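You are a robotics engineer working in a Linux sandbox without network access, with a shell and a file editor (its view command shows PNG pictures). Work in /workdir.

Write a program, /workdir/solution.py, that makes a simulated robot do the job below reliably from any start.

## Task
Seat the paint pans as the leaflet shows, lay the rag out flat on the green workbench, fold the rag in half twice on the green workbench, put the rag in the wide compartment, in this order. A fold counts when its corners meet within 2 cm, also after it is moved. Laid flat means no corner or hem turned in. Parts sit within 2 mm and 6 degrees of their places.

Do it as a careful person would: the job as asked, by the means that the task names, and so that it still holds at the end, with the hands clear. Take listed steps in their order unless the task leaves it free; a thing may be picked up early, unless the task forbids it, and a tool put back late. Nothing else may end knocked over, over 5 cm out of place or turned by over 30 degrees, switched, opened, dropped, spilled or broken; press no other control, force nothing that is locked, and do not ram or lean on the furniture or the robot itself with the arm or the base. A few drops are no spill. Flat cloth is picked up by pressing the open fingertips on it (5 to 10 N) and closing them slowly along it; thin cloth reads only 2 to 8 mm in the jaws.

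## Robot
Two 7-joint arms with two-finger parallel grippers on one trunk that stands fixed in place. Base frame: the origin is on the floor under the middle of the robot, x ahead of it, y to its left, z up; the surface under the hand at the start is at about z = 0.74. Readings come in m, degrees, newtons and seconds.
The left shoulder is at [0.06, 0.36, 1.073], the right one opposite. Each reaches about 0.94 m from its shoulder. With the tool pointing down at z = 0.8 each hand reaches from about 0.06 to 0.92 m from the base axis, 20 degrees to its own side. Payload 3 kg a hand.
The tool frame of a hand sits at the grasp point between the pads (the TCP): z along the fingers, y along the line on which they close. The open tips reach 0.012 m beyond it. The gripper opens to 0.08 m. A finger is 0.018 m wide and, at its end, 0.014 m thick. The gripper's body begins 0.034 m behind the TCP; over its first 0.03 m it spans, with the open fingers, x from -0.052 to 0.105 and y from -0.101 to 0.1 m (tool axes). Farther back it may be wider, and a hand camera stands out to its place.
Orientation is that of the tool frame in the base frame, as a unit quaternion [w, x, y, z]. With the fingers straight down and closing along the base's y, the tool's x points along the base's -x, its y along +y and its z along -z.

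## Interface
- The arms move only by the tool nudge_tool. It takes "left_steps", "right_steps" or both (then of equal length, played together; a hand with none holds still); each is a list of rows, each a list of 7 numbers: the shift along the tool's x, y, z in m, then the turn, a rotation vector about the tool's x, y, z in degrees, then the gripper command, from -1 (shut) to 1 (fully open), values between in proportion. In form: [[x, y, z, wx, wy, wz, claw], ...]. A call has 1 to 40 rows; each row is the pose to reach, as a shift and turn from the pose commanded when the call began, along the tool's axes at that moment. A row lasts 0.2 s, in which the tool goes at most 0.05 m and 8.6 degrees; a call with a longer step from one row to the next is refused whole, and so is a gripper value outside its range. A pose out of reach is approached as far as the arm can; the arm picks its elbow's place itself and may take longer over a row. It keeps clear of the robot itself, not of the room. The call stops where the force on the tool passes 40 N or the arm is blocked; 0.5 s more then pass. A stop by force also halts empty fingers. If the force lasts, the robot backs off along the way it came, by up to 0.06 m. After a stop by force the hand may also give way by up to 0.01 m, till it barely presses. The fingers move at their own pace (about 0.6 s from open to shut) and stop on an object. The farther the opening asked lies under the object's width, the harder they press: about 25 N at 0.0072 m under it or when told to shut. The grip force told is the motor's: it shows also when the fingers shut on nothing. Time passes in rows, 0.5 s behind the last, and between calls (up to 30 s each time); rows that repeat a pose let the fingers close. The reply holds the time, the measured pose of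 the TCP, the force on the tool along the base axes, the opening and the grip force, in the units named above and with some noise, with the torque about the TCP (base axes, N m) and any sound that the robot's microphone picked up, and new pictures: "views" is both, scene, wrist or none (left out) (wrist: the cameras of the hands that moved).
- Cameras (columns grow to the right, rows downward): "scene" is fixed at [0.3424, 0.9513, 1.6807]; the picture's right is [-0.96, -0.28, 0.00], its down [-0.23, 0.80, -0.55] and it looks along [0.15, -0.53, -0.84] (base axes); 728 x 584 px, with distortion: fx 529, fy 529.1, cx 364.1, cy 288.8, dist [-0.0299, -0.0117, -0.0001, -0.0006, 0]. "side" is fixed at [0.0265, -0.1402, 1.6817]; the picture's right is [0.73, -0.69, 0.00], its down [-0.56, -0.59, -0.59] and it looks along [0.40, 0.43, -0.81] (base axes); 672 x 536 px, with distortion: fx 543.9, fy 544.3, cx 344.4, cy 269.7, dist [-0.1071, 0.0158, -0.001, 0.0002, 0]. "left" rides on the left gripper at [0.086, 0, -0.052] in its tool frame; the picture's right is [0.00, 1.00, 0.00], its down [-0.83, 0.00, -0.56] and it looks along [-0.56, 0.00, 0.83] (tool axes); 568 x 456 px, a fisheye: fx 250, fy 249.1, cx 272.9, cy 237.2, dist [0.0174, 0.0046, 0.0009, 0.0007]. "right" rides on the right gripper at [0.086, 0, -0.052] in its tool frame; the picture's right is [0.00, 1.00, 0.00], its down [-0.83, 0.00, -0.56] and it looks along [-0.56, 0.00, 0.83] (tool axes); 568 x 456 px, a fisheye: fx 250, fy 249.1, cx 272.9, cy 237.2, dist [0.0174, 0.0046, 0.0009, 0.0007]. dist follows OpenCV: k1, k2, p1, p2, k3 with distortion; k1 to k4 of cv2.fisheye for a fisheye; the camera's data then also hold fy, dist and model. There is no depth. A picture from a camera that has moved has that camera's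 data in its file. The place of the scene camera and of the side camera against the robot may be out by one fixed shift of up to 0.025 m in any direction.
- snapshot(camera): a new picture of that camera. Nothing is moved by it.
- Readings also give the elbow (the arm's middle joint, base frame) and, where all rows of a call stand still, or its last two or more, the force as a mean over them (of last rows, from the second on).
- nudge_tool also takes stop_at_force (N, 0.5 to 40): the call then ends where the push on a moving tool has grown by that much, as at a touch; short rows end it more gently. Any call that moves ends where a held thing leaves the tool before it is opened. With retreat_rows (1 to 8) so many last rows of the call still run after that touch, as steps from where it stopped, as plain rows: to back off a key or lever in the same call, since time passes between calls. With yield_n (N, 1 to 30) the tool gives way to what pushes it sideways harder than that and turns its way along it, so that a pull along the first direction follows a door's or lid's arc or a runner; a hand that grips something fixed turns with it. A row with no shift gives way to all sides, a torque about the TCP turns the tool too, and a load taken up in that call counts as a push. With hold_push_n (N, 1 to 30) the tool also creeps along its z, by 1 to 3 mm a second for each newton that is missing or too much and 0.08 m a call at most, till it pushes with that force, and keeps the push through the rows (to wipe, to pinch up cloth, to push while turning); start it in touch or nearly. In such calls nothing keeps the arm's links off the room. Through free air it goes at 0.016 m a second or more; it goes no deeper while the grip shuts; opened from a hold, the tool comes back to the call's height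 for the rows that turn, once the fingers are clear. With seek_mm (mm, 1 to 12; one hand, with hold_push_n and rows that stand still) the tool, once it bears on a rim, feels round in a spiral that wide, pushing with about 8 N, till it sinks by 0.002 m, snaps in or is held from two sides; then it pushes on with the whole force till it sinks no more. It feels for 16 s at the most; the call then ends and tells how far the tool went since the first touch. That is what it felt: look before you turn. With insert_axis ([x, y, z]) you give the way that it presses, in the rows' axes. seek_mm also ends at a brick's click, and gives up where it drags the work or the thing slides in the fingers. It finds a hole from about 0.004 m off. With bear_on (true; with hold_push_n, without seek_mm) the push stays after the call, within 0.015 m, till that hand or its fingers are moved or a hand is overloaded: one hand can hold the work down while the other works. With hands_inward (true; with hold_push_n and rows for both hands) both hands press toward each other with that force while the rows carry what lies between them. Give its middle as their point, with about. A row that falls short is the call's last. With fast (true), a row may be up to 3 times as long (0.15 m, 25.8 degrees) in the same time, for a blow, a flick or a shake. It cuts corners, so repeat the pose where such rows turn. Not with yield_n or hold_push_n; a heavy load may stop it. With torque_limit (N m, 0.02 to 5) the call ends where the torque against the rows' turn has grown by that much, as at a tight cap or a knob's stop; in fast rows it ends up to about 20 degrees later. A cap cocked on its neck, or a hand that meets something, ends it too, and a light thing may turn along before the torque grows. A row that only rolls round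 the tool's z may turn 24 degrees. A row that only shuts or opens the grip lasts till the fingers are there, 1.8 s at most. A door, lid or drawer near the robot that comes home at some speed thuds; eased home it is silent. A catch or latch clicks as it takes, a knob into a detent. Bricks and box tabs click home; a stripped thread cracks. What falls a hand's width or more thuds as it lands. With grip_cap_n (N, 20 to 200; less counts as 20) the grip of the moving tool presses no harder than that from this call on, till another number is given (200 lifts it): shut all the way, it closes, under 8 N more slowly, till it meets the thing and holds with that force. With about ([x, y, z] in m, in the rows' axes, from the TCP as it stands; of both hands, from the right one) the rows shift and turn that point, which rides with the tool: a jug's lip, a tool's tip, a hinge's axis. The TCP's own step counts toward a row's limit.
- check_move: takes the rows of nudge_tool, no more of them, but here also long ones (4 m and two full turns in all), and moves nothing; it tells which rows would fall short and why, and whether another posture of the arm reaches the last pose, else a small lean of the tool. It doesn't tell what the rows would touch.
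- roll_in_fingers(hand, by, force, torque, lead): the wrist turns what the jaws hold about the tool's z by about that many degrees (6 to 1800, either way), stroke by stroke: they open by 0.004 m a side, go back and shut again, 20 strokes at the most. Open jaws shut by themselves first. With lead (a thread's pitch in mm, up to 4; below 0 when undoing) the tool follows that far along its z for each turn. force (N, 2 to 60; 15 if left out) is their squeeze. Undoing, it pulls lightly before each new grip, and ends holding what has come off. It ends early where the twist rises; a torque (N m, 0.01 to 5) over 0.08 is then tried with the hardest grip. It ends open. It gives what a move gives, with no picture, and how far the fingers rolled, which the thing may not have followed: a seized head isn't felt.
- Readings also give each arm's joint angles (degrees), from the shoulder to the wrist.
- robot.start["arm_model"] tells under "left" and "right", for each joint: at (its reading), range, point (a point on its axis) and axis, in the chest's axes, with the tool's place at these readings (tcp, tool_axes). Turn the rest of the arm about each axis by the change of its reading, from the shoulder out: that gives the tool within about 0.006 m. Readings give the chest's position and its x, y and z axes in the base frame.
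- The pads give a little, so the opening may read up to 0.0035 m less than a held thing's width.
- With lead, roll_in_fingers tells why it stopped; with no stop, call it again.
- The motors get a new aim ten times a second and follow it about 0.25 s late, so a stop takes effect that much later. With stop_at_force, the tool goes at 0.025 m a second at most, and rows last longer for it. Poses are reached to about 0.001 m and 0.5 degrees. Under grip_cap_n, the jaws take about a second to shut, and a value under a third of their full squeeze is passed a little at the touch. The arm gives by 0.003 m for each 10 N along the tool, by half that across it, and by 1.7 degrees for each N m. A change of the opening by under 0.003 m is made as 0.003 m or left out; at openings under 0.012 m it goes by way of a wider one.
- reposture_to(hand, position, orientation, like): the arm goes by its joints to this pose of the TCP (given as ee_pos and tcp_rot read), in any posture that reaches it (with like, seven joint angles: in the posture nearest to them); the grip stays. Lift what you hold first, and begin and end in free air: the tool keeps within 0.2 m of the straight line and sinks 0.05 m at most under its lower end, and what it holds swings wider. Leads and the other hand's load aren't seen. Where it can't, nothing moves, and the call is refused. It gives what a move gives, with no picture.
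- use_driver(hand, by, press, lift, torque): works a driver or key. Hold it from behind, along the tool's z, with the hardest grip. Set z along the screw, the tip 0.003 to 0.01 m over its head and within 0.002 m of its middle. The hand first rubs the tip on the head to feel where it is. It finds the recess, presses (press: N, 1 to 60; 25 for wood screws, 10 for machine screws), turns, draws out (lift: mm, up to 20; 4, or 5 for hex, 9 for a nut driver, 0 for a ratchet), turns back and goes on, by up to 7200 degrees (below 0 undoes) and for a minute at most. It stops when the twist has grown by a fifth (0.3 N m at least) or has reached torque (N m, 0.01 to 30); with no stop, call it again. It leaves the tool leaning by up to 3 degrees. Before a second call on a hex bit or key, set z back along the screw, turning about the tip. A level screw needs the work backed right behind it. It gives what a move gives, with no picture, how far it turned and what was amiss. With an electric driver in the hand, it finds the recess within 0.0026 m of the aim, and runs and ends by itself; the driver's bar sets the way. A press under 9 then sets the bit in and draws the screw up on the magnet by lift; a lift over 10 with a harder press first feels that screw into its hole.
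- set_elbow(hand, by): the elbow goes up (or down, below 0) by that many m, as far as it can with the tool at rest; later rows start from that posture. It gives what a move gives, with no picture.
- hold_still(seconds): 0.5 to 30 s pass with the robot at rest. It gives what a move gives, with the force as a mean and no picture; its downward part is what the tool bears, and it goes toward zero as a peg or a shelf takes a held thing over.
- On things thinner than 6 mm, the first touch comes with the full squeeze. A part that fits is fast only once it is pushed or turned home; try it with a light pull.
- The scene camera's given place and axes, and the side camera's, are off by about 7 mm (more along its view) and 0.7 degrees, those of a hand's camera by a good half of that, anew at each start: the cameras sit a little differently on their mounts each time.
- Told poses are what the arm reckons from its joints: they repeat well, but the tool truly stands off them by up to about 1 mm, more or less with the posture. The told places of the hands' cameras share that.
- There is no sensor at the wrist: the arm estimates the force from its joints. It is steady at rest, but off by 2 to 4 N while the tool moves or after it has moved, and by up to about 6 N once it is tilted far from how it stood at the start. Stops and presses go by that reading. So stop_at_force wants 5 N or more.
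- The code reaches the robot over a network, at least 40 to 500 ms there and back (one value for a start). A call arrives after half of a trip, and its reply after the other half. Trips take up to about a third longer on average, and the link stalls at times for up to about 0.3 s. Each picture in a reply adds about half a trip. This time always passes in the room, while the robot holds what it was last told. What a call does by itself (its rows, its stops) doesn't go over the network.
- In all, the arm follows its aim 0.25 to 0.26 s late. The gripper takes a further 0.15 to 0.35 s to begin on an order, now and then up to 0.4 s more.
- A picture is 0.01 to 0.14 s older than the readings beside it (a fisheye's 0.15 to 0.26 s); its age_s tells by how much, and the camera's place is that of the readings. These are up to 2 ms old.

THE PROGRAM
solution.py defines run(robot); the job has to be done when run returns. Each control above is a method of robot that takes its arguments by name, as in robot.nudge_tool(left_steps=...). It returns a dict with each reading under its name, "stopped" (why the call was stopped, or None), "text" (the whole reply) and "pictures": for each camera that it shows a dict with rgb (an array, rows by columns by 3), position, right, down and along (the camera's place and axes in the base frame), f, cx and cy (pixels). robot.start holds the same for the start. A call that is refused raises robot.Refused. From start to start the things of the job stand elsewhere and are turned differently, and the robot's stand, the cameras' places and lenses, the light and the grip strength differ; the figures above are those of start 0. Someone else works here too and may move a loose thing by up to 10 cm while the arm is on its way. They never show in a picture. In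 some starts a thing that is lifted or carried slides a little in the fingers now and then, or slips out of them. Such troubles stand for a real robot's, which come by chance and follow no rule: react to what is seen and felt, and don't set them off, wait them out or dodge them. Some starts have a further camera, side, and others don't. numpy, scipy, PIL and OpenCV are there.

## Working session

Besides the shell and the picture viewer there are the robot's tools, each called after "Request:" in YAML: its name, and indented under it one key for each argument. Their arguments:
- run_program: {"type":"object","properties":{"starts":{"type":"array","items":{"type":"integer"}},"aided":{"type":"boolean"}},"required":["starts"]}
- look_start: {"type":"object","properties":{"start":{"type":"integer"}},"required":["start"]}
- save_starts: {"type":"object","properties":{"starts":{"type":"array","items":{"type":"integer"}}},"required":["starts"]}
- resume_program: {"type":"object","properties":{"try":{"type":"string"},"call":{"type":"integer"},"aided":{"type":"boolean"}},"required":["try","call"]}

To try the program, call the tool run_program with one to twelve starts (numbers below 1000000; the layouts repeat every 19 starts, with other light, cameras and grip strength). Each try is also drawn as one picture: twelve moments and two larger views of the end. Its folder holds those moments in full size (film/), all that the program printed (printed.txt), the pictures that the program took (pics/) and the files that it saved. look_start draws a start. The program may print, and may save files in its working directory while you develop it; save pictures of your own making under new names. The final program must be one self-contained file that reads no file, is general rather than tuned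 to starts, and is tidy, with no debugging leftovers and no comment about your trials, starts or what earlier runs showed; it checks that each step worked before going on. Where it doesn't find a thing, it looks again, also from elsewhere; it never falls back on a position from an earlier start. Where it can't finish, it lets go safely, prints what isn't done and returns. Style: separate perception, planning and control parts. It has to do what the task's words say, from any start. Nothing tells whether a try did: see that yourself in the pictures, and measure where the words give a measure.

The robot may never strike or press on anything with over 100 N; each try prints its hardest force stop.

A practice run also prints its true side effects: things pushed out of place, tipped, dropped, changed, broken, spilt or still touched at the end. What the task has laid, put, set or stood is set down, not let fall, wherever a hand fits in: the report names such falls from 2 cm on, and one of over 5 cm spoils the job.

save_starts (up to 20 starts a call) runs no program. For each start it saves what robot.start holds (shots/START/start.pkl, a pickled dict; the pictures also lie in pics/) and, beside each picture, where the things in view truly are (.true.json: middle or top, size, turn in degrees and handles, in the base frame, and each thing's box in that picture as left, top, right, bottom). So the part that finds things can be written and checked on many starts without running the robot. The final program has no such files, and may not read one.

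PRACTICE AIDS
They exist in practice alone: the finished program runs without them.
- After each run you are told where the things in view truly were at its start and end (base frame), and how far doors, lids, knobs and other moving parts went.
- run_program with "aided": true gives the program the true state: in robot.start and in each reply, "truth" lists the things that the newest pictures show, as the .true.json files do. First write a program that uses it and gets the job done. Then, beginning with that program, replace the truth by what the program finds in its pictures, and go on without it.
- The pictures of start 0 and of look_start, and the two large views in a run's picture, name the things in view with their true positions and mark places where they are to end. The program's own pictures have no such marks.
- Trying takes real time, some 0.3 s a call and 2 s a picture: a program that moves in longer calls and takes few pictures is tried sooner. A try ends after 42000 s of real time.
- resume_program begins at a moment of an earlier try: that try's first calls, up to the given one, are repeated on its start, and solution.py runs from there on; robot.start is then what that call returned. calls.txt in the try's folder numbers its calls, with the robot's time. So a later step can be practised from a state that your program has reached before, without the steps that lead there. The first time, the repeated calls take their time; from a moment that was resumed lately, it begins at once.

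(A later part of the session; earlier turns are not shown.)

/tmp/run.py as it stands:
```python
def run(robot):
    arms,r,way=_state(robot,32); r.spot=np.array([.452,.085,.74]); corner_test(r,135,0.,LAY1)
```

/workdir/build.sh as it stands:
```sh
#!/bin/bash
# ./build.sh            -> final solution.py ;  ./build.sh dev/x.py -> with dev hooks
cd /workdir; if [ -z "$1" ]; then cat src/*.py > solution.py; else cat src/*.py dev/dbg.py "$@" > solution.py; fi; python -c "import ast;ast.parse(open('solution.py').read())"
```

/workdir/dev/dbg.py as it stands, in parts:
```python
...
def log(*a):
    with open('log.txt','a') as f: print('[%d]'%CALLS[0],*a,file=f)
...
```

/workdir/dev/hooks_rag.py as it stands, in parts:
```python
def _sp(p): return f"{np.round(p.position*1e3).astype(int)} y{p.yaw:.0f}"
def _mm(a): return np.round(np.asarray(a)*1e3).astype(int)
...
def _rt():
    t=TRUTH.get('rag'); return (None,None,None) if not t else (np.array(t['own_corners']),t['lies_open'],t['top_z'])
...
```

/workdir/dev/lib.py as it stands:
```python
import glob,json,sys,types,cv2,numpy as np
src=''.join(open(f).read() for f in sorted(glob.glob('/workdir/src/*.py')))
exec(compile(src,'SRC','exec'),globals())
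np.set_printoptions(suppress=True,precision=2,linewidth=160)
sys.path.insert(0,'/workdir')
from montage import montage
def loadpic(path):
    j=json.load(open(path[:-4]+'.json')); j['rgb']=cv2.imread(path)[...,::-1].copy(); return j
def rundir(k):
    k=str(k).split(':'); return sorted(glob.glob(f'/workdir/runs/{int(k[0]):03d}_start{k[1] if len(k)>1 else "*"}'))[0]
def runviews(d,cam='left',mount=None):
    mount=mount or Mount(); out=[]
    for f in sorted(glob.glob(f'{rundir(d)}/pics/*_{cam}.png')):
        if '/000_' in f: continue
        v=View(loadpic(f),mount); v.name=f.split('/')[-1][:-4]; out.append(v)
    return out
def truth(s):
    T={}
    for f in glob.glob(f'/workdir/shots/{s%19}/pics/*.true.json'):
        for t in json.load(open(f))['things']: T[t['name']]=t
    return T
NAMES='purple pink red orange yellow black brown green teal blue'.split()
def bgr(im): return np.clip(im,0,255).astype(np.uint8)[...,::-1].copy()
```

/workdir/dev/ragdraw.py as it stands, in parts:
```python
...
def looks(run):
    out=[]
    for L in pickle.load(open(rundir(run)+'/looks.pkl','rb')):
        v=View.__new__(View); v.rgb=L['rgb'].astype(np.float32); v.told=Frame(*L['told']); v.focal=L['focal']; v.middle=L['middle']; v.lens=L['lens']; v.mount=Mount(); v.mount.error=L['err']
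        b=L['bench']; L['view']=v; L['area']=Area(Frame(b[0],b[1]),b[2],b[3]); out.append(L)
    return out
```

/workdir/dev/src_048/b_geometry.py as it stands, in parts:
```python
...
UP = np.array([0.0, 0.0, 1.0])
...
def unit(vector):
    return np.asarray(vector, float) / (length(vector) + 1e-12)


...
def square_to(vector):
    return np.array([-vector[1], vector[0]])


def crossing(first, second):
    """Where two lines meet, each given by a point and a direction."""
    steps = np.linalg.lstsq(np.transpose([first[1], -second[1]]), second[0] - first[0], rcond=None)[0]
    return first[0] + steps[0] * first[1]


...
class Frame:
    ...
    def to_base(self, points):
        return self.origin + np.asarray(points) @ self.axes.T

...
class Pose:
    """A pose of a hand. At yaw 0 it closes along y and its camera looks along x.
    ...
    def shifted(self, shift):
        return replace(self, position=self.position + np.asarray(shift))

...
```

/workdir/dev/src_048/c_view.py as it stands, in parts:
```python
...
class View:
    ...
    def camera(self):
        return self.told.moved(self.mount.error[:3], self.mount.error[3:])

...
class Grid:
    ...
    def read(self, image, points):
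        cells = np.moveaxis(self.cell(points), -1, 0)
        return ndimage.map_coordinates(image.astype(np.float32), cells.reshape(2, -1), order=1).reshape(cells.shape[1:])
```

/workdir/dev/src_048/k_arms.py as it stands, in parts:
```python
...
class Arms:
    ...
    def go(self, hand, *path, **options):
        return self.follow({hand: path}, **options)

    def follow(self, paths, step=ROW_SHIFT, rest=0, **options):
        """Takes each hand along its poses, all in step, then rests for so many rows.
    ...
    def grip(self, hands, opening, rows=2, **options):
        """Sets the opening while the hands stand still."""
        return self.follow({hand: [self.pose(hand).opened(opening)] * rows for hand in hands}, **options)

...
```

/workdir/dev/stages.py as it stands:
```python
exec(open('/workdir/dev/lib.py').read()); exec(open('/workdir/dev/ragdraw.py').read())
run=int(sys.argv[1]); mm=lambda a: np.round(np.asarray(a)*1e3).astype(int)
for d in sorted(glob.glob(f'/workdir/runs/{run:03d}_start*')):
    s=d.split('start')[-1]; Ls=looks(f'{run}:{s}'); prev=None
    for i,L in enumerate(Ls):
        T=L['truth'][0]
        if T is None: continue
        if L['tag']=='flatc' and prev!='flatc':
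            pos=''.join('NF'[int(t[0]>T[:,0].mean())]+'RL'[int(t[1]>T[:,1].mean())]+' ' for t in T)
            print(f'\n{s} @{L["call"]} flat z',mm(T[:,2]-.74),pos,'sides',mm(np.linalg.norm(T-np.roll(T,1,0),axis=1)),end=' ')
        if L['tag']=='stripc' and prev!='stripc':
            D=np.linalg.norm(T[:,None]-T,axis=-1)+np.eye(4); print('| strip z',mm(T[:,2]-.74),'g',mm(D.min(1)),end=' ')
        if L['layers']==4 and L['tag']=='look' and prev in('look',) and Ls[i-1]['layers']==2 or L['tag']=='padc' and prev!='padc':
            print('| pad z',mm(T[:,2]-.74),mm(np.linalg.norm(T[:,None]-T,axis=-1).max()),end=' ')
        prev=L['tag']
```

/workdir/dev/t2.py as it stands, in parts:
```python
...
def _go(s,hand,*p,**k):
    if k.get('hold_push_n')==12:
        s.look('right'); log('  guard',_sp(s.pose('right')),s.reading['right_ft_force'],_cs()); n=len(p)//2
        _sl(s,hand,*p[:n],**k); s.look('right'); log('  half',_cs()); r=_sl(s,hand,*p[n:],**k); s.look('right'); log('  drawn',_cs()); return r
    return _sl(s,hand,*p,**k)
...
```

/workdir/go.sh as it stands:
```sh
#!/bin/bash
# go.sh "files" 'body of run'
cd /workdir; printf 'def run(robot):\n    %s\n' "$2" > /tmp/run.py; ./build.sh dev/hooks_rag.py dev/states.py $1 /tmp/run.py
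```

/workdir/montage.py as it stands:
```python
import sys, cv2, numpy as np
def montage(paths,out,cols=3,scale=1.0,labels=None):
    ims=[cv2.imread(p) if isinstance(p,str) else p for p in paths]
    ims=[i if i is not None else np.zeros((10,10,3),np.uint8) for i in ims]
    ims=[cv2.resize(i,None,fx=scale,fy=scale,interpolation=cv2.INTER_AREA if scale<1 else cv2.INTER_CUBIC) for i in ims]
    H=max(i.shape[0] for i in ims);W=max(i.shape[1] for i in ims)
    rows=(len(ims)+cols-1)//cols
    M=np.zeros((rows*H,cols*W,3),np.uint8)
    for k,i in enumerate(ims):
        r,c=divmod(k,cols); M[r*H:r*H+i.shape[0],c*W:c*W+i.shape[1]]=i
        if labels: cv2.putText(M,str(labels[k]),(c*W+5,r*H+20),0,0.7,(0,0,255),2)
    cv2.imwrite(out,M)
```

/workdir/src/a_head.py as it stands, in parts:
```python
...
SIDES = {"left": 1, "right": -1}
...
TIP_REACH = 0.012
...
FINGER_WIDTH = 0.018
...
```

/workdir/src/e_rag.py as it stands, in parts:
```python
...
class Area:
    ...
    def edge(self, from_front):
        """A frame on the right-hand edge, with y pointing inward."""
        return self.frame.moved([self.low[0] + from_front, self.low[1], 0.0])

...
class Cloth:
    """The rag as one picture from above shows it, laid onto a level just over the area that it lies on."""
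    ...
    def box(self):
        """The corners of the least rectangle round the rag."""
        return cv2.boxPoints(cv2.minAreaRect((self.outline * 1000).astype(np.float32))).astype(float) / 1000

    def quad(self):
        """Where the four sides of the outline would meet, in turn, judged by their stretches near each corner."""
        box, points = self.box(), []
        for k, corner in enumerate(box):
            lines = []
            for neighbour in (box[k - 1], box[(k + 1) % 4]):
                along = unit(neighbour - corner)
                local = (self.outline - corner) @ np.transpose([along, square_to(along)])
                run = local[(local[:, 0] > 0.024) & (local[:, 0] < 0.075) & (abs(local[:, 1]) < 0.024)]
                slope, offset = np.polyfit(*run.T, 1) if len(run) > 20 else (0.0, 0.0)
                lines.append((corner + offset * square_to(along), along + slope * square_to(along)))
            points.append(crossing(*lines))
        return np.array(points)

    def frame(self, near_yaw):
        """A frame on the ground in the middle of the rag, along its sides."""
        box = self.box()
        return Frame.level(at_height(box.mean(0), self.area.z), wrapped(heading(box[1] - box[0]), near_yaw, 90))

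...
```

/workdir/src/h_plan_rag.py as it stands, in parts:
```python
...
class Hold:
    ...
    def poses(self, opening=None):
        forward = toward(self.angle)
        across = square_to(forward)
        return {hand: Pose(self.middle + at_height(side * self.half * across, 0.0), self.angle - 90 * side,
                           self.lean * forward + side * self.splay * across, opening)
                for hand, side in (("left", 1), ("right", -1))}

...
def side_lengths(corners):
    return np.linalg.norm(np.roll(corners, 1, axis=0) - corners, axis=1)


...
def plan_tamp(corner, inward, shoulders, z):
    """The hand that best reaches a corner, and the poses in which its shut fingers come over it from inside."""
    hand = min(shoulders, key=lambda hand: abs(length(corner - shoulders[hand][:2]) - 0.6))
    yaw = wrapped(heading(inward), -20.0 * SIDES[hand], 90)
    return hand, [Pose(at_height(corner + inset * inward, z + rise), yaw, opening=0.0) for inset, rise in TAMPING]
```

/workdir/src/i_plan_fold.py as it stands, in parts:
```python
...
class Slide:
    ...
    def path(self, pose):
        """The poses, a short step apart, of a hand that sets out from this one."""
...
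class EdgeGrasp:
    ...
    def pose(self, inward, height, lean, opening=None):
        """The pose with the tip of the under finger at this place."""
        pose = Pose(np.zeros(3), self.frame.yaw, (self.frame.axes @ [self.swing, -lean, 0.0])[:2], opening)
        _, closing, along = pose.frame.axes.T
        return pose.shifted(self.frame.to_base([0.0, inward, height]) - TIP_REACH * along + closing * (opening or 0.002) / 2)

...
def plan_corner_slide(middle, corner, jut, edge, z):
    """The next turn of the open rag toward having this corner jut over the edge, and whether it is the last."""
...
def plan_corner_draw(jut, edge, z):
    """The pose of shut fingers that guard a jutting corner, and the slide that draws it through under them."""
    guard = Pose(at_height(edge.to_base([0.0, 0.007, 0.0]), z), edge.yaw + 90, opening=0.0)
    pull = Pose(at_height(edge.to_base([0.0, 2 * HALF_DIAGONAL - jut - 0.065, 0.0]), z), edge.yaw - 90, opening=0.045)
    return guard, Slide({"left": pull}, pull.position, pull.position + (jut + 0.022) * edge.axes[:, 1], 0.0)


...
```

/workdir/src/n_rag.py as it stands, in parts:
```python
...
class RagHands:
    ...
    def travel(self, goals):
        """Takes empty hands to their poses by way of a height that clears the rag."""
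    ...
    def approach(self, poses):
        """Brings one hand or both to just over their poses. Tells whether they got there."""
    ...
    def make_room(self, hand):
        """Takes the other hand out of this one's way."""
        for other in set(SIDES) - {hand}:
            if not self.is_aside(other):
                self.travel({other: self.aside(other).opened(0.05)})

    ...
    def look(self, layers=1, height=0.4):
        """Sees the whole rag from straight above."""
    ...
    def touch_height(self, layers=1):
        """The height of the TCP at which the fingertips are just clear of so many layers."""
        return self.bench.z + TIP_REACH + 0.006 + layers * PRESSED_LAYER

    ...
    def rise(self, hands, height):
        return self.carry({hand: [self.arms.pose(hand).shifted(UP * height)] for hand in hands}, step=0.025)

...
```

View /workdir/runs/059_start61/film.png

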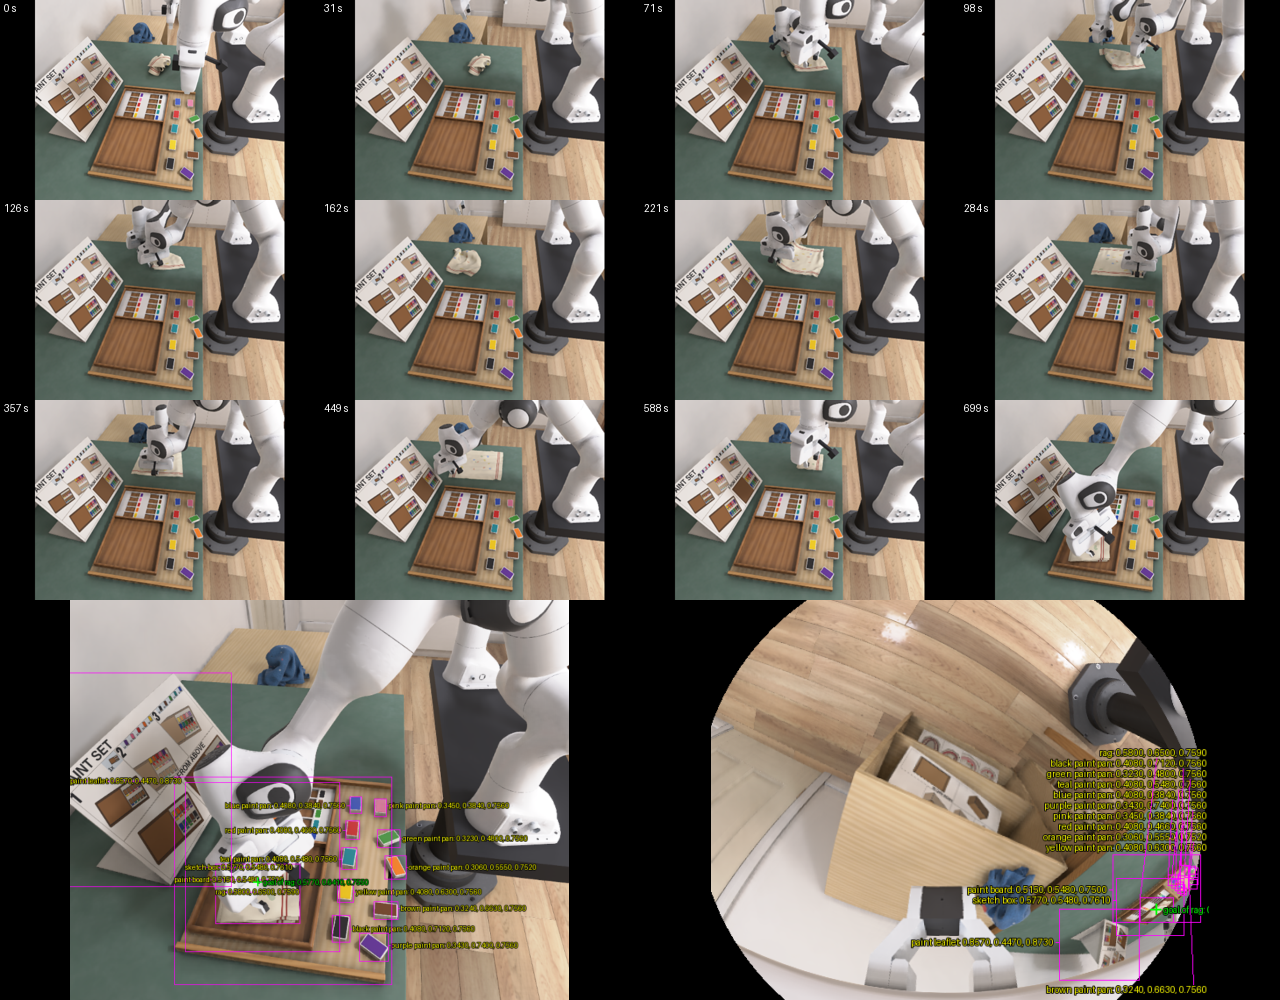

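```bash
cd /workdir
cat dev/states.py | head -30; grep -h "bench\|look [5-9]\|slide\|look 1[0-2]" runs/059_start68/log.txt | cut -c1-140 | head -20; python - <<'EOF'
exec(open('/workdir/dev/lib.py').read()); exec(open('/workdir/dev/ragdraw.py').read())
for s in (57,68,71,74,67): 
    L=looks(f'59:{s}')[0]; print(s,[round(float(x),5) for x in L['err']],L['area'].frame.origin,L['area'].low)
for s in range(19):
    T=truth(s); t=T.get('blue t-shirt'); b=T.get('green workbench')
    if t and b: print(s,np.array(t['own_corners'])[:,:2].min(0)-np.array(b.get('top',b.get('middle'))[:2])+[.422,.713],np.array(t['own_corners'])[:,:2].max(0)-np.array(b.get('top',b.get('middle'))[:2])+[.422,.713],t.get('top_z'))
EOF
```

```text
STATES={32: (118, [0.4958, 0.4816, 0.7605], [-0.00242, -0.00167, -0.00395, -0.07907, 0.19939, 0.30072], 1), 17: (158, [0.5971, 0.4812, 0.7605], [-0.00031, 0.00037, 0.00199, -0.21392, -0.5506, 0.82454], -1), 8: (112, [0.4974, 0.3811, 0.7605], [0.00426, -0.00234, -0.00099, -0.16739, -0.33899, -0.00825], 1), 3: (69, [0.4975, 0.4303, 0.7605], [-0.0026, 0.00184, -0.00374, -0.1878, -0.16475, 0.05941], 1), 5: (92, [0.5464, 0.5305, 0.7605], [-0.00364, 0.00716, -0.00212, -0.1609, 0.0427, -0.04961], 1), 26: (127, [0.5482, 0.4306, 0.7605], [0.00015, 0.0006, -0.00209, -0.38147, 0.16662, 0.03863], 1), 9: (188, [0.4967, 0.4801, 0.7605], [0.00089, 0.00022, -0.00429, -0.10905, 0.48457, 0.28835], -1), 14: (202, [0.498, 0.5306, 0.7605], [-0.0039, 0.00101, 0.00036, 0.12681, 0.03276, 0.01583], -1)}
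def _state(robot,k):
    call,tray,err,way=STATES[k]; arms,r=_resume(robot,tray,err); return arms,r,way
[13] bench [ 285 -195  740]
[76]   slide [619  14] [563  49] 88
[85] look 5 L1 size 0.98 [295 301 311 317]  open 0.97 0.761 ears OPEN [8 2 3 5] z [ 1 21  4  1] t 257
[85]   slide [563  50] [534 -27] 46
[103] look 6 L1 size 1.00 [318 309 310 313]  open 1.0 0.756 ears FLAT [5 1 1 4] z [ 1 16  4  1] t 299
[118] look 7 L1 size 1.00 [317 310 310 313]  open 1.0 0.754 ears FLAT [4 1 1 3] z [ 1 14  4  1] t 337
[138] look 12 L2 size 0.51 [157 316 160 318]  gap 11 x [555 558 564 553] y [-141 -139  173  173] z [4 1 1 1] top 15 t 392
[142]   slide [618 176] [473  93] -0
[177]   slide [485  43] [ 409 -121] 136
57 [0.00297, -0.00496, -0.00188, 0.02523, -0.06651, 0.39143] [0.55 0.3  0.74] [-0.26 -0.49]
68 [0.00127, -0.00115, -0.00313, -0.09583, 0.43968, 0.05994] [0.55 0.3  0.74] [-0.27 -0.49]
71 [-0.00123, -0.0003, -0.00288, -0.73245, 0.26328, 0.05537] [0.5  0.4  0.74] [-0.26 -0.49]
74 [-0.00385, -0.00415, 0.00608, -0.10331, 0.2174, 0.18453] [0.6  0.35 0.74] [-0.26 -0.49]
67 [0.00171, 0.00328, -0.00122, 0.03747, -0.05774, 0.46198] [0.55 0.3  0.74] [-0.26 -0.49]
3 [ 0.38 -0.15] [ 0.55 -0.05] 0.828
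4 [ 0.38 -0.15] [ 0.55 -0.05] 0.828
5 [ 0.38 -0.15] [ 0.55 -0.05] 0.828
12 [ 0.38 -0.15] [ 0.55 -0.05] 0.828
13 [ 0.38 -0.15] [ 0.55 -0.05] 0.828
16 [ 0.38 -0.15] [ 0.55 -0.05] 0.828
```

```bash
cd /workdir && cat > dev/curl.py <<'EOF'
def _z(tag): log(tag,'z',_mm(_rt()[0][:,2]-.74),'sides',_mm(side_lengths(_rt()[0])))
def bend(r,k,out,depth,lean=0,jut=.045):
    arms=r.arms; edge=r.bench.edge(r.CORNER_SITE)
    for _ in range(3):
        cloth=r.look(); q=cloth.box(); corner=q[np.linalg.norm(q-_rt()[0][k,:2],axis=1).argmin()]
        slide,juts=plan_corner_slide(cloth.middle,corner,jut,edge,r.touch_height()); r.slide(slide); r.spot=slide.goal
        if juts: break
    _,draw=plan_corner_draw(jut,edge,r.touch_height())
    guard=Pose(edge.to_base([0,-out-FINGER_WIDTH/2,TIP_REACH-depth]),edge.yaw+90,opening=0.0)
    if r.approach({'right':guard.shifted(UP*.02),**draw.poses}):
        arms.follow({'left':[draw.poses['left'].shifted(UP*.006)],'right':[guard.shifted(UP*.03)]},step=.022)
        arms.grip(['left'],None,rows=9,hold_push_n=7)
        arms.go('right',guard,step=.008,rest=1); log('guard',arms.reading['right_ft_force'],_sp(arms.pose('right')))
        r.arms.robot.snapshot(camera='right')
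        arms.go('left',*draw.path(arms.pose('left')),rest=1,hold_push_n=7)
    r.rise(SIDES,.07); r.look(); _z('after bend %s %s'%(out,depth))
E68=[0.00127, -0.00115, -0.00313, -0.09583, 0.43968, 0.05994]
EOF
./go.sh dev/curl.py 'arms,r=_resume(robot,err=E68); bend(r,1,.008,.006); bend(r,1,.006,.012); c=r.look(); r.tamp([c.quad()[c.quad()[:,1].argmin()]],c.middle); r.look(); _z("tamped")'
```

```text
(no output)
```

Request:
resume_program:
  try: "059_start68"
  call: 118
  aided: true

```text
start 68: the program ran to its end; ended at 443 s after 52 calls; force stops 0; side effects: none; picture: runs/060_start68/film.png
truly, at the start (base frame, m): yellow paint pan middle [0.416, 0.613, 0.756], turned -150.0 degrees; orange paint pan middle [0.329, 0.762, 0.756], turned 90.0 degrees; red paint pan middle [0.408, 0.466, 0.756], turned 0.0 degrees; pink paint pan middle [0.345, 0.384, 0.756], turned 2.0 degrees; purple paint pan middle [0.345, 0.712, 0.756], turned -3.0 degrees; blue paint pan middle [0.408, 0.384, 0.756], turned 3.0 degrees; teal paint pan middle [0.4, 0.536, 0.756], turned 23.0 degrees; green paint pan middle [0.345, 0.466, 0.756], turned -1.0 degrees; brown paint pan middle [0.311, 0.554, 0.754], turned 61.0 degrees; black paint pan middle [0.356, 0.628, 0.756], turned -94.0 degrees; rag middle [0.589, 0.05, 0.765], its own corners [[0.624, 0.074, 0.741], [0.547, 0.141, 0.748], [0.611, 0.038, 0.792], [0.593, -0.097, 0.741]], 24% lying open; green workbench top [0.707, 0.518, 0.74], turned 90.0 degrees; wide compartment top [0.577, 0.641, 0.755], turned 90.0 degrees; paint board middle [0.515, 0.548, 0.75], turned -90.0 degrees; sketch box middle [0.577, 0.548, 0.761], turned -90.0 degrees
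truly, at the end (base frame, m): yellow paint pan middle [0.416, 0.613, 0.756], turned -150.0 degrees; orange paint pan middle [0.329, 0.762, 0.756], turned 90.0 degrees; red paint pan middle [0.408, 0.466, 0.756], turned 0.0 degrees; pink paint pan middle [0.345, 0.384, 0.756], turned 2.0 degrees; purple paint pan middle [0.345, 0.712, 0.756], turned -3.0 degrees; blue paint pan middle [0.408, 0.384, 0.756], turned 3.0 degrees; teal paint pan middle [0.4, 0.536, 0.756], turned 23.0 degrees; green paint pan middle [0.345, 0.466, 0.756], turned -1.0 degrees; brown paint pan middle [0.311, 0.554, 0.754], turned 61.0 degrees; black paint pan middle [0.356, 0.628, 0.756], turned -94.0 degrees; rag middle [0.54, -0.059, 0.739], its own corners [[0.336, -0.048, 0.741], [0.528, -0.22, 0.665], [0.742, -0.066, 0.742], [0.551, 0.162, 0.741]], 88% lying open; green workbench top [0.707, 0.518, 0.74], turned 90.0 degrees; wide compartment top [0.577, 0.641, 0.755], turned 90.0 degrees; blue t-shirt middle [0.765, -0.329, 0.735], its own corners (two of the hem, then the upper outer ends) [[0.77, -0.248, 0.702], [0.788, -0.324, 0.701], [0.667, -0.345, 0.701], [0.838, -0.268, 0.703]], the middle of its top edge [0.712, -0.421, 0.702], 17% lying open
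```

```bash
cd /workdir; cut -c1-170 runs/060_start68/log.txt; ls runs/060_start68/pics; python - <<'EOF'
exec(open('/workdir/dev/lib.py').read())
fs=sorted(glob.glob('runs/060_start68/pics/*.png'))
fs=[f for f in fs if '/000_' not in f][:8]
montage([cv2.imread(f) for f in fs],'v/a.png',4,.65)
EOF
```

```text
[4] look 0 L1 size 1.00 [317 310 310 312]  open 1.0 0.754 ears FLAT [4 1 2 3] z [ 1 14  4  1] t 342
[4]   slide [535  51] [535 -16] -1
[15] guard [-2.6, 0.6, -0.5] [ 534 -212  745] y90
[22] look 1 L1 size 0.85 [307 307 297 297] cut open 0.89 0.75 ears  t 380
[22] after bend 0.008 0.006 z [  1 -67   2   1] sides [302 275 274 299]
[24] look 2 L1 size 0.85 [307 307 297 297] cut open 0.89 0.75 ears  t 382
[24]   slide [536 -41] [535  -7] -1
[35] guard [-1.0, -0.3, 0.1] [ 535 -210  740] y90
[42] look 3 L1 size 0.84 [305 306 297 301] cut open 0.88 0.751 ears  t 419
[42] after bend 0.006 0.012 z [  1 -75   2   1] sides [301 269 275 297]
[44] look 4 L1 size 0.84 [305 306 298 301] cut open 0.88 0.751 ears  t 422
[44]   tamp
[50] UNWIND right [7.3, -24.0, -0.2, 151.4, 0.1, 52.6, -22.8]
[52] look 5 L1 size 0.84 [305 307 298 301] cut open 0.88 0.751 ears  t 442
[52] tamped z [  1 -75   2   1] sides [301 269 275 297]
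152_left.json
152_left.png
154_left.json
154_left.png
156_left.json
156_left.png
170_right.json
170_right.png
174_left.json
174_left.png
176_left.json
176_left.png
178_left.json
178_left.png
191_right.json
191_right.png
196_left.json
196_left.png
198_left.json
198_left.png
200_left.json
200_left.png
209_left.json
209_left.png
```

View /workdir/v/a.png

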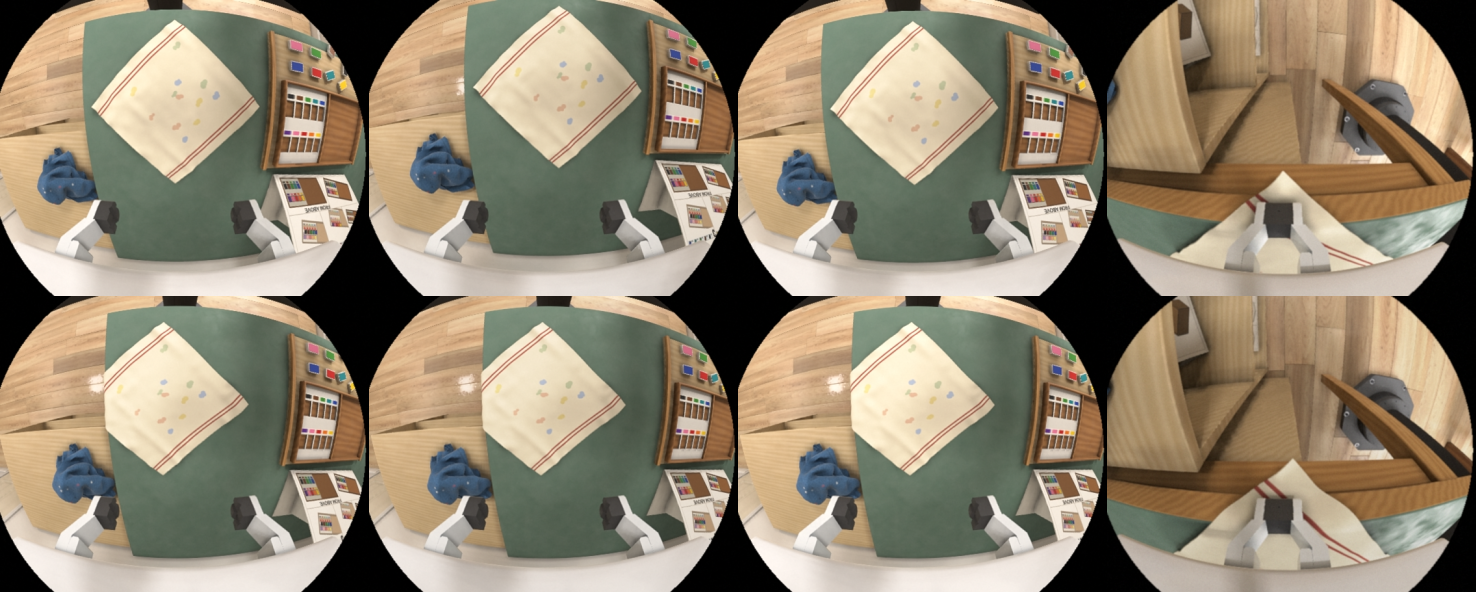

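```bash
cd /workdir && cat > dev/curl.py <<'EOF'
def _z(tag): log(tag,'y',_mm(_rt()[0][:,1]),'z',_mm(_rt()[0][:,2]-.74),'sides',_mm(side_lengths(_rt()[0])))
def snap(r,tag): r.arms.robot.snapshot(camera='right'); _z(tag+' L'+_sp(r.arms.pose('left'))+str(r.arms.reading['left_ft_force']))
def bend(r,k,out,depth,lean=0,jut=.045,push=12):
    arms=r.arms; edge=r.bench.edge(r.CORNER_SITE)
    for _ in range(3):
        cloth=r.look(); q=cloth.box(); corner=q[np.linalg.norm(q-_rt()[0][k,:2],axis=1).argmin()]
        slide,juts=plan_corner_slide(cloth.middle,corner,jut,edge,r.touch_height()); r.slide(slide); r.spot=slide.goal
        if juts: break
    _,draw=plan_corner_draw(jut,edge,r.touch_height())
    guard=Pose(edge.to_base([0,-out-FINGER_WIDTH/2,TIP_REACH-depth]),edge.yaw+90,opening=0.0)
    if r.approach({'right':guard.shifted(UP*.02),**draw.poses}):
        snap(r,'hover')
        arms.follow({'left':[draw.poses['left'].shifted(UP*.006)],'right':[guard.shifted(UP*.03)]},step=.022)
        arms.grip(['left'],None,rows=9,hold_push_n=7); snap(r,'pressed')
        arms.go('right',guard,step=.008,rest=1); snap(r,'guard')
        arms.grip(['left'],None,rows=4,hold_push_n=push)
        arms.go('left',*draw.path(arms.pose('left')),rest=1,hold_push_n=push); snap(r,'drawn')
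    r.rise(SIDES,.07); r.look(); _z('after bend %s %s'%(out,depth))
E68=[0.00127, -0.00115, -0.00313, -0.09583, 0.43968, 0.05994]
EOF
./go.sh dev/curl.py 'arms,r=_resume(robot,err=E68); bend(r,1,.008,.006)'
```

```text
(no output)
```

Request:
resume_program:
  try: "059_start68"
  call: 118
  aided: true

```text
start 68: the program ran to its end; ended at 381 s after 24 calls; force stops 0; side effects: none; picture: runs/061_start68/film.png
truly, at the start (base frame, m): yellow paint pan middle [0.416, 0.613, 0.756], turned -150.0 degrees; orange paint pan middle [0.329, 0.762, 0.756], turned 90.0 degrees; red paint pan middle [0.408, 0.466, 0.756], turned 0.0 degrees; pink paint pan middle [0.345, 0.384, 0.756], turned 2.0 degrees; purple paint pan middle [0.345, 0.712, 0.756], turned -3.0 degrees; blue paint pan middle [0.408, 0.384, 0.756], turned 3.0 degrees; teal paint pan middle [0.4, 0.536, 0.756], turned 23.0 degrees; green paint pan middle [0.345, 0.466, 0.756], turned -1.0 degrees; brown paint pan middle [0.311, 0.554, 0.754], turned 61.0 degrees; black paint pan middle [0.356, 0.628, 0.756], turned -94.0 degrees; rag middle [0.589, 0.05, 0.765], its own corners [[0.624, 0.074, 0.741], [0.547, 0.141, 0.748], [0.611, 0.038, 0.792], [0.593, -0.097, 0.741]], 24% lying open; green workbench top [0.707, 0.518, 0.74], turned 90.0 degrees; wide compartment top [0.577, 0.641, 0.755], turned 90.0 degrees; paint board middle [0.515, 0.548, 0.75], turned -90.0 degrees; sketch box middle [0.577, 0.548, 0.761], turned -90.0 degrees
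truly, at the end (base frame, m): yellow paint pan middle [0.416, 0.613, 0.756], turned -150.0 degrees; orange paint pan middle [0.329, 0.762, 0.756], turned 90.0 degrees; red paint pan middle [0.408, 0.466, 0.756], turned 0.0 degrees; pink paint pan middle [0.345, 0.384, 0.756], turned 2.0 degrees; purple paint pan middle [0.345, 0.712, 0.756], turned -3.0 degrees; blue paint pan middle [0.408, 0.384, 0.756], turned 3.0 degrees; teal paint pan middle [0.4, 0.536, 0.756], turned 23.0 degrees; green paint pan middle [0.345, 0.466, 0.756], turned -1.0 degrees; brown paint pan middle [0.311, 0.554, 0.754], turned 61.0 degrees; black paint pan middle [0.356, 0.628, 0.756], turned -94.0 degrees; rag middle [0.537, -0.029, 0.741], its own corners [[0.336, -0.026, 0.741], [0.532, -0.226, 0.699], [0.733, -0.028, 0.742], [0.537, 0.194, 0.741]], 89% lying open; green workbench top [0.707, 0.518, 0.74], turned 90.0 degrees; wide compartment top [0.577, 0.641, 0.755], turned 90.0 degrees; blue t-shirt middle [0.765, -0.329, 0.735], its own corners (two of the hem, then the upper outer ends) [[0.77, -0.248, 0.702], [0.788, -0.324, 0.701], [0.667, -0.345, 0.701], [0.838, -0.268, 0.703]], the middle of its top edge [0.712, -0.421, 0.702], 17% lying open
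```

```bash
cd /workdir && cut -c1-170 runs/061_start68/log.txt
```

```text
[4] look 0 L1 size 1.00 [316 309 309 313]  open 1.0 0.754 ears FLAT [4 1 2 3] z [ 1 14  4  1] t 342
[4]   slide [535  51] [535 -15] -1
[13] hover L[535 141 829] y-90[0.4, -1.8, 2.5] y [ -11 -234  -14  207] z [ 1 -2  3  1] sides [311 310 313 308]
[16] pressed L[535 140 754] y-90[-1.3, -1.5, 6.8] y [ -11 -234  -14  207] z [ 1 -2  3  1] sides [311 310 313 308]
[18] guard L[535 140 754] y-90[-1.4, -1.6, 8.2] y [ -15 -225  -18  207] z [  1 -28   4   1] sides [315 303 304 311]
[21] drawn L[536 203 754] y-90[0.8, -8.6, 11.8] y [   9 -222    5  255] z [  1 -24   4   1] sides [311 295 295 306]
[24] look 1 L1 size 0.86 [300 210 333 284] cut open 0.89 0.75 ears  t 380
[24] after bend 0.008 0.006 y [ -26 -226  -28  194] z [  1 -41   2   1] sides [298 283 285 296]
```

```bash
cd /workdir && cat >> dev/curl.py <<'EOF'
def iron(r,k):
    arms=r.arms; cloth=r.look(); q=cloth.box(); corner=q[np.linalg.norm(q-_rt()[0][k,:2],axis=1).argmin()]
    hand,path=plan_tamp(corner,unit(cloth.middle-corner),arms.shoulders,r.touch_height())
    r.make_room(hand); r.travel({hand:path[0]}); arms.go(hand,*path[1:],step=.013)
    arms.grip([hand],None,rows=10,hold_push_n=25,bear_on=True); arms.reading=arms.robot.hold_still(seconds=15); log('iron',arms.reading[hand+'_ft_force'])
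    r.look(); _z('ironed')
def nick(r,k,out,depth,jut):
    arms=r.arms; edge=r.bench.edge(r.CORNER_SITE)
    for _ in range(3):
        cloth=r.look(); q=cloth.box(); corner=q[np.linalg.norm(q-_rt()[0][k,:2],axis=1).argmin()]
        slide,juts=plan_corner_slide(cloth.middle,corner,jut,edge,r.touch_height()); r.slide(slide); r.spot=slide.goal
        if juts: break
    _,draw=plan_corner_draw(jut,edge,r.touch_height())
    guard=Pose(edge.to_base([0,-out-FINGER_WIDTH/2,TIP_REACH-depth]),edge.yaw+90,opening=0.0)
    if r.approach({'right':guard.shifted(UP*.02),**draw.poses}):
        snap(r,'hover')
        arms.follow({'left':[draw.poses['left'].shifted(UP*.006)],'right':[guard.shifted(UP*.03)]},step=.022)
        arms.go('right',guard,step=.008,rest=1); snap(r,'guard')
        arms.go('right',guard.shifted(UP*.03),step=.01); snap(r,'lifted')
        arms.grip(['left'],None,rows=9,hold_push_n=9)
        arms.go('left',*draw.path(arms.pose('left')),rest=1,hold_push_n=9); snap(r,'drawn')
    r.rise(SIDES,.07); r.look(); _z('after nick %s %s'%(out,depth))
EOF
./go.sh dev/curl.py 'arms,r=_resume(robot,err=E68); iron(r,1); nick(r,1,.006,.006,.032); nick(r,1,.004,.005,.02)'
```

```text
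(no output)
```

Request:
resume_program:
  try: "059_start68"
  call: 118
  aided: true

```text
start 68: the program ran to its end; ended at 454 s after 55 calls; force stops 0; side effects: none; picture: runs/062_start68/film.png
truly, at the start (base frame, m): yellow paint pan middle [0.416, 0.613, 0.756], turned -150.0 degrees; orange paint pan middle [0.329, 0.762, 0.756], turned 90.0 degrees; red paint pan middle [0.408, 0.466, 0.756], turned 0.0 degrees; pink paint pan middle [0.345, 0.384, 0.756], turned 2.0 degrees; purple paint pan middle [0.345, 0.712, 0.756], turned -3.0 degrees; blue paint pan middle [0.408, 0.384, 0.756], turned 3.0 degrees; teal paint pan middle [0.4, 0.536, 0.756], turned 23.0 degrees; green paint pan middle [0.345, 0.466, 0.756], turned -1.0 degrees; brown paint pan middle [0.311, 0.554, 0.754], turned 61.0 degrees; black paint pan middle [0.356, 0.628, 0.756], turned -94.0 degrees; rag middle [0.589, 0.05, 0.765], its own corners [[0.624, 0.074, 0.741], [0.547, 0.141, 0.748], [0.611, 0.038, 0.792], [0.593, -0.097, 0.741]], 24% lying open; green workbench top [0.707, 0.518, 0.74], turned 90.0 degrees; wide compartment top [0.577, 0.641, 0.755], turned 90.0 degrees; paint board middle [0.515, 0.548, 0.75], turned -90.0 degrees; sketch box middle [0.577, 0.548, 0.761], turned -90.0 degrees
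truly, at the end (base frame, m): yellow paint pan middle [0.416, 0.613, 0.756], turned -150.0 degrees; orange paint pan middle [0.329, 0.762, 0.756], turned 90.0 degrees; red paint pan middle [0.408, 0.466, 0.756], turned 0.0 degrees; pink paint pan middle [0.345, 0.384, 0.756], turned 2.0 degrees; purple paint pan middle [0.345, 0.712, 0.756], turned -3.0 degrees; blue paint pan middle [0.408, 0.384, 0.756], turned 3.0 degrees; teal paint pan middle [0.4, 0.536, 0.756], turned 23.0 degrees; green paint pan middle [0.345, 0.466, 0.756], turned -1.0 degrees; brown paint pan middle [0.311, 0.554, 0.754], turned 61.0 degrees; black paint pan middle [0.356, 0.628, 0.756], turned -94.0 degrees; rag middle [0.536, 0.052, 0.741], its own corners [[0.315, 0.052, 0.741], [0.533, -0.169, 0.741], [0.752, 0.049, 0.744], [0.538, 0.275, 0.741]], 100% lying open; green workbench top [0.707, 0.518, 0.74], turned 90.0 degrees; wide compartment top [0.577, 0.641, 0.755], turned 90.0 degrees; blue t-shirt middle [0.765, -0.329, 0.735], its own corners (two of the hem, then the upper outer ends) [[0.77, -0.248, 0.702], [0.788, -0.324, 0.701], [0.667, -0.345, 0.701], [0.838, -0.268, 0.703]], the middle of its top edge [0.712, -0.421, 0.702], 17% lying open
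```

```bash
cd /workdir && grep -v "look\|slide" runs/062_start68/log.txt | cut -c1-170
```

```text
[9] iron [-5.4, 1.8, 25.1]
[10] TRAVEL FAILED [('left', '[ 603   51 1066] y0', '[ 604   51 1067] y0'), ('right', '[ 447 -312 1020] y30', '[ 446 -311 1012] y30')]
[11] ironed y [  49 -165   49  273] z [ 1 14  4  1] sides [314 307 305 312]
[22] hover L[535 153 829] y-90[-1.1, -0.3, -0.5] y [   1 -219   -1  218] z [ 1 14  3  1] sides [311 309 309 306]
[25] guard L[536 154 765] y-90[-1.7, 0.9, 1.2] y [  -7 -210   -9  213] z [  1 -26   3   1] sides [314 299 299 308]
[27] lifted L[536 154 765] y-90[-1.6, 0.8, 1.2] y [  -7 -227   -9  213] z [  1 -11   3   1] sides [314 311 309 308]
[30] drawn L[537 206 754] y-90[0.5, -2.6, 6.7] y [  44 -179   37  265] z [1 5 4 1] sides [315 311 308 312]
[33] after nick 0.006 0.006 y [  44 -179   38  265] z [1 5 4 1] sides [315 311 309 311]
[44] hover L[535 166 829] y-90[0.6, -0.2, 0.9] y [  14 -209   13  235] z [1 3 3 1] sides [313 312 312 309]
[47] guard L[534 165 766] y-90[0.0, -1.1, 1.2] y [  14 -200   13  235] z [  1 -11   3   1] sides [313 306 306 309]
[49] lifted L[534 165 766] y-90[0.0, -1.1, 1.3] y [  14 -207   13  235] z [ 1 -1  3  1] sides [313 311 310 309]
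[52] drawn L[536 205 754] y-90[1.1, -3.4, 8.5] y [  52 -170   47  274] z [1 2 4 1] sides [315 311 308 312]
[55] after nick 0.004 0.005 y [  52 -169   49  275] z [1 1 4 1] sides [315 310 309 311]
```

```bash
cd /workdir; python - <<'EOF'
p='/workdir/src/e_rag.py'; s=open(p).read()
old=s[s.index("    def quad(self):"):s.index("    def frame(self, near_yaw):")]
new='''    def meeting(self, corner, neighbours):
        """Where the two sides of the outline would meet that lead from about this corner toward its neighbours."""
        lines = []
        for neighbour in neighbours:
            along = unit(neighbour - corner)
            local = (self.outline - corner) @ np.transpose([along, square_to(along)])
            run = local[(local[:, 0] > 0.024) & (local[:, 0] < 0.075) & (abs(local[:, 1]) < 0.024)]
            slope, offset = np.polyfit(*run.T, 1) if len(run) > 20 else (0.0, 0.0)
            lines.append((corner + offset * square_to(along), along + slope * square_to(along)))
        return crossing(*lines)

    def quad(self):
        """Where the four sides of the outline would meet, in turn."""
        box = self.box()
        return np.array([self.meeting(box[k], box[[k - 1, k - 3]]) for k in range(4)])

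'''
open(p,'w').write(s.replace(old,new))
EOF
cat > dev/curl_test.py <<'EOF'
exec(open('/workdir/dev/lib.py').read()); exec(open('/workdir/dev/ragdraw.py').read())
rows=[]; ims=[]
for d in sorted(glob.glob(f'/workdir/runs/059_start*')):
    s=d.split('start')[-1]; Ls=looks(f'59:{s}'); far=None
    for i,L in enumerate(Ls):
        if L['tag']=='look' and L['layers']==1: last=L; far=None
        if L['tag']!='flatc': continue
        far=far or Cloth(last['view'],L['area']); q=far.quad(); k=np.linalg.norm(q-L['corner'][0][:2],axis=1).argmin()
        T=L['truth'][0]; j=np.linalg.norm(T[:,:2]-q[k],axis=1).argmin(); near=Cloth(L['view'],L['area']); out=unit(q[k]-far.middle)
        def tip(c):
            o=c.outline[np.linalg.norm(c.outline-q[k],axis=1)<.05]; return o[(o@out).argmax()]
        m=near.meeting(q[k],q[[k-1,k-3]]); sl=[(q[k]-v.camera.origin[:2])@out/(v.camera.origin[2]-.742) for v in (last['view'],L['view'])]
        a,b=(q[k]-tip(far))@out,(m-tip(near))@out
        rows.append((round((T[j,2]-.74)*1e3),s,j,'far %.1f near %.1f'%(a*1e3,b*1e3),'slant %.2f %.2f'%tuple(sl),'zrel %.1f zabs %.1f'%((b-a)/(sl[0]-sl[1])*1e3,2+(tip(far)-tip(near))@out/(sl[0]-sl[1])*1e3)))
rows.sort()
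for r in rows[::-1][:22]: print(*r)
R=np.array([[float(x) for x in (r[3]+' '+r[5]).split()[1::2]] for r in rows if r[0]<=2]); print(R.mean(0),R.std(0),R.max(0),R.min(0))
EOF
python dev/curl_test.py
```

```text
Traceback (most recent call last):
  File "/workdir/dev/curl_test.py", line 13, in <module>
    a,b=(q[k]-tip(far))@out,(m-tip(near))@out
                               ~~~^^^^^^
  File "/workdir/dev/curl_test.py", line 11, in tip
    o=c.outline[np.linalg.norm(c.outline-q[k],axis=1)<.05]; return o[(o@out).argmax()]
                                                                     ~~~~~~~~~~~~~~^^
ValueError: attempt to get argmax of an empty sequence
```

```bash
cd /workdir && sed -i 's/        m=near.meeting/        if near.gaps([q[k]])[0]>.045: print("off",s,i,q[k],L["view"].camera.origin); continue\n        m=near.meeting/' dev/curl_test.py && python dev/curl_test.py
```

```text
off 57 9 [ 0.77 -0.14] [ 0.57 -0.01  0.91]
off 59 9 [ 0.77 -0.14] [ 0.58 -0.01  0.91]
off 63 8 [ 0.78 -0.13] [ 0.58 -0.01  0.91]
off 66 9 [ 0.77 -0.09] [0.59 0.01 0.92]
off 74 11 [0.81 0.1 ] [0.65 0.15 0.9 ]
off 74 29 [0.82 0.1 ] [0.65 0.15 0.91]
off 74 30 [0.82 0.1 ] [0.65 0.15 0.91]
25 71 1 far 2.5 near 9.8 slant 0.56 -0.01 zrel 12.9 zabs 24.9
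25 71 1 far 2.5 near 10.3 slant 0.56 -0.01 zrel 13.7 zabs 24.8
16 71 1 far 0.3 near -3.4 slant 0.56 0.72 zrel 21.9 zabs 21.5
14 68 1 far -0.8 near 1.4 slant 0.55 0.28 zrel 8.0 zabs 14.7
13 57 3 far 4.5 near 7.7 slant 0.55 -0.01 zrel 5.8 zabs 9.6
7 71 3 far 5.8 near 5.1 slant 0.57 0.01 zrel -1.2 zabs 7.3
7 71 3 far 5.8 near 4.9 slant 0.57 0.01 zrel -1.5 zabs 7.5
6 74 2 far -1.0 near 0.7 slant 0.58 0.02 zrel 3.0 zabs 7.1
6 74 2 far -1.0 near 0.1 slant 0.58 0.02 zrel 1.9 zabs 6.2
6 74 1 far 3.4 near 2.7 slant 0.58 0.03 zrel -1.1 zabs 6.3
4 66 1 far 2.6 near 2.4 slant 0.55 0.01 zrel -0.4 zabs 3.8
3 71 2 far 3.7 near 1.5 slant 0.55 0.12 zrel -5.0 zabs 1.5
3 69 2 far -0.1 near 0.3 slant 0.55 0.71 zrel -2.0 zabs -1.2
3 67 3 far 2.3 near 1.9 slant 0.55 -0.01 zrel -0.7 zabs 2.0
3 63 1 far 0.8 near -1.8 slant 0.51 0.01 zrel -5.3 zabs 1.7
2 71 3 far 3.2 near 1.8 slant 0.56 -0.00 zrel -2.5 zabs 2.6
2 71 0 far 3.2 near 1.6 slant 0.55 -0.02 zrel -2.9 zabs 0.5
2 69 3 far 3.3 near 4.6 slant 0.55 -0.00 zrel 2.3 zabs 2.5
2 66 0 far 3.4 near 0.6 slant 0.55 0.32 zrel -11.9 zabs 1.6
2 59 1 far 2.4 near 0.5 slant 0.56 0.00 zrel -3.5 zabs 0.3
2 59 1 far 2.4 near 0.2 slant 0.51 0.00 zrel -4.4 zabs 0.9
1 74 0 far 4.2 near 1.6 slant 0.57 -0.02 zrel -4.4 zabs -1.2
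[ 3.2   3.1  -5.97 -4.73] [ 1.29  3.9   7.54 13.66] [ 6.4 13.9  2.3  3.9] [ -0.3  -1.2 -31.1 -46.2]
```

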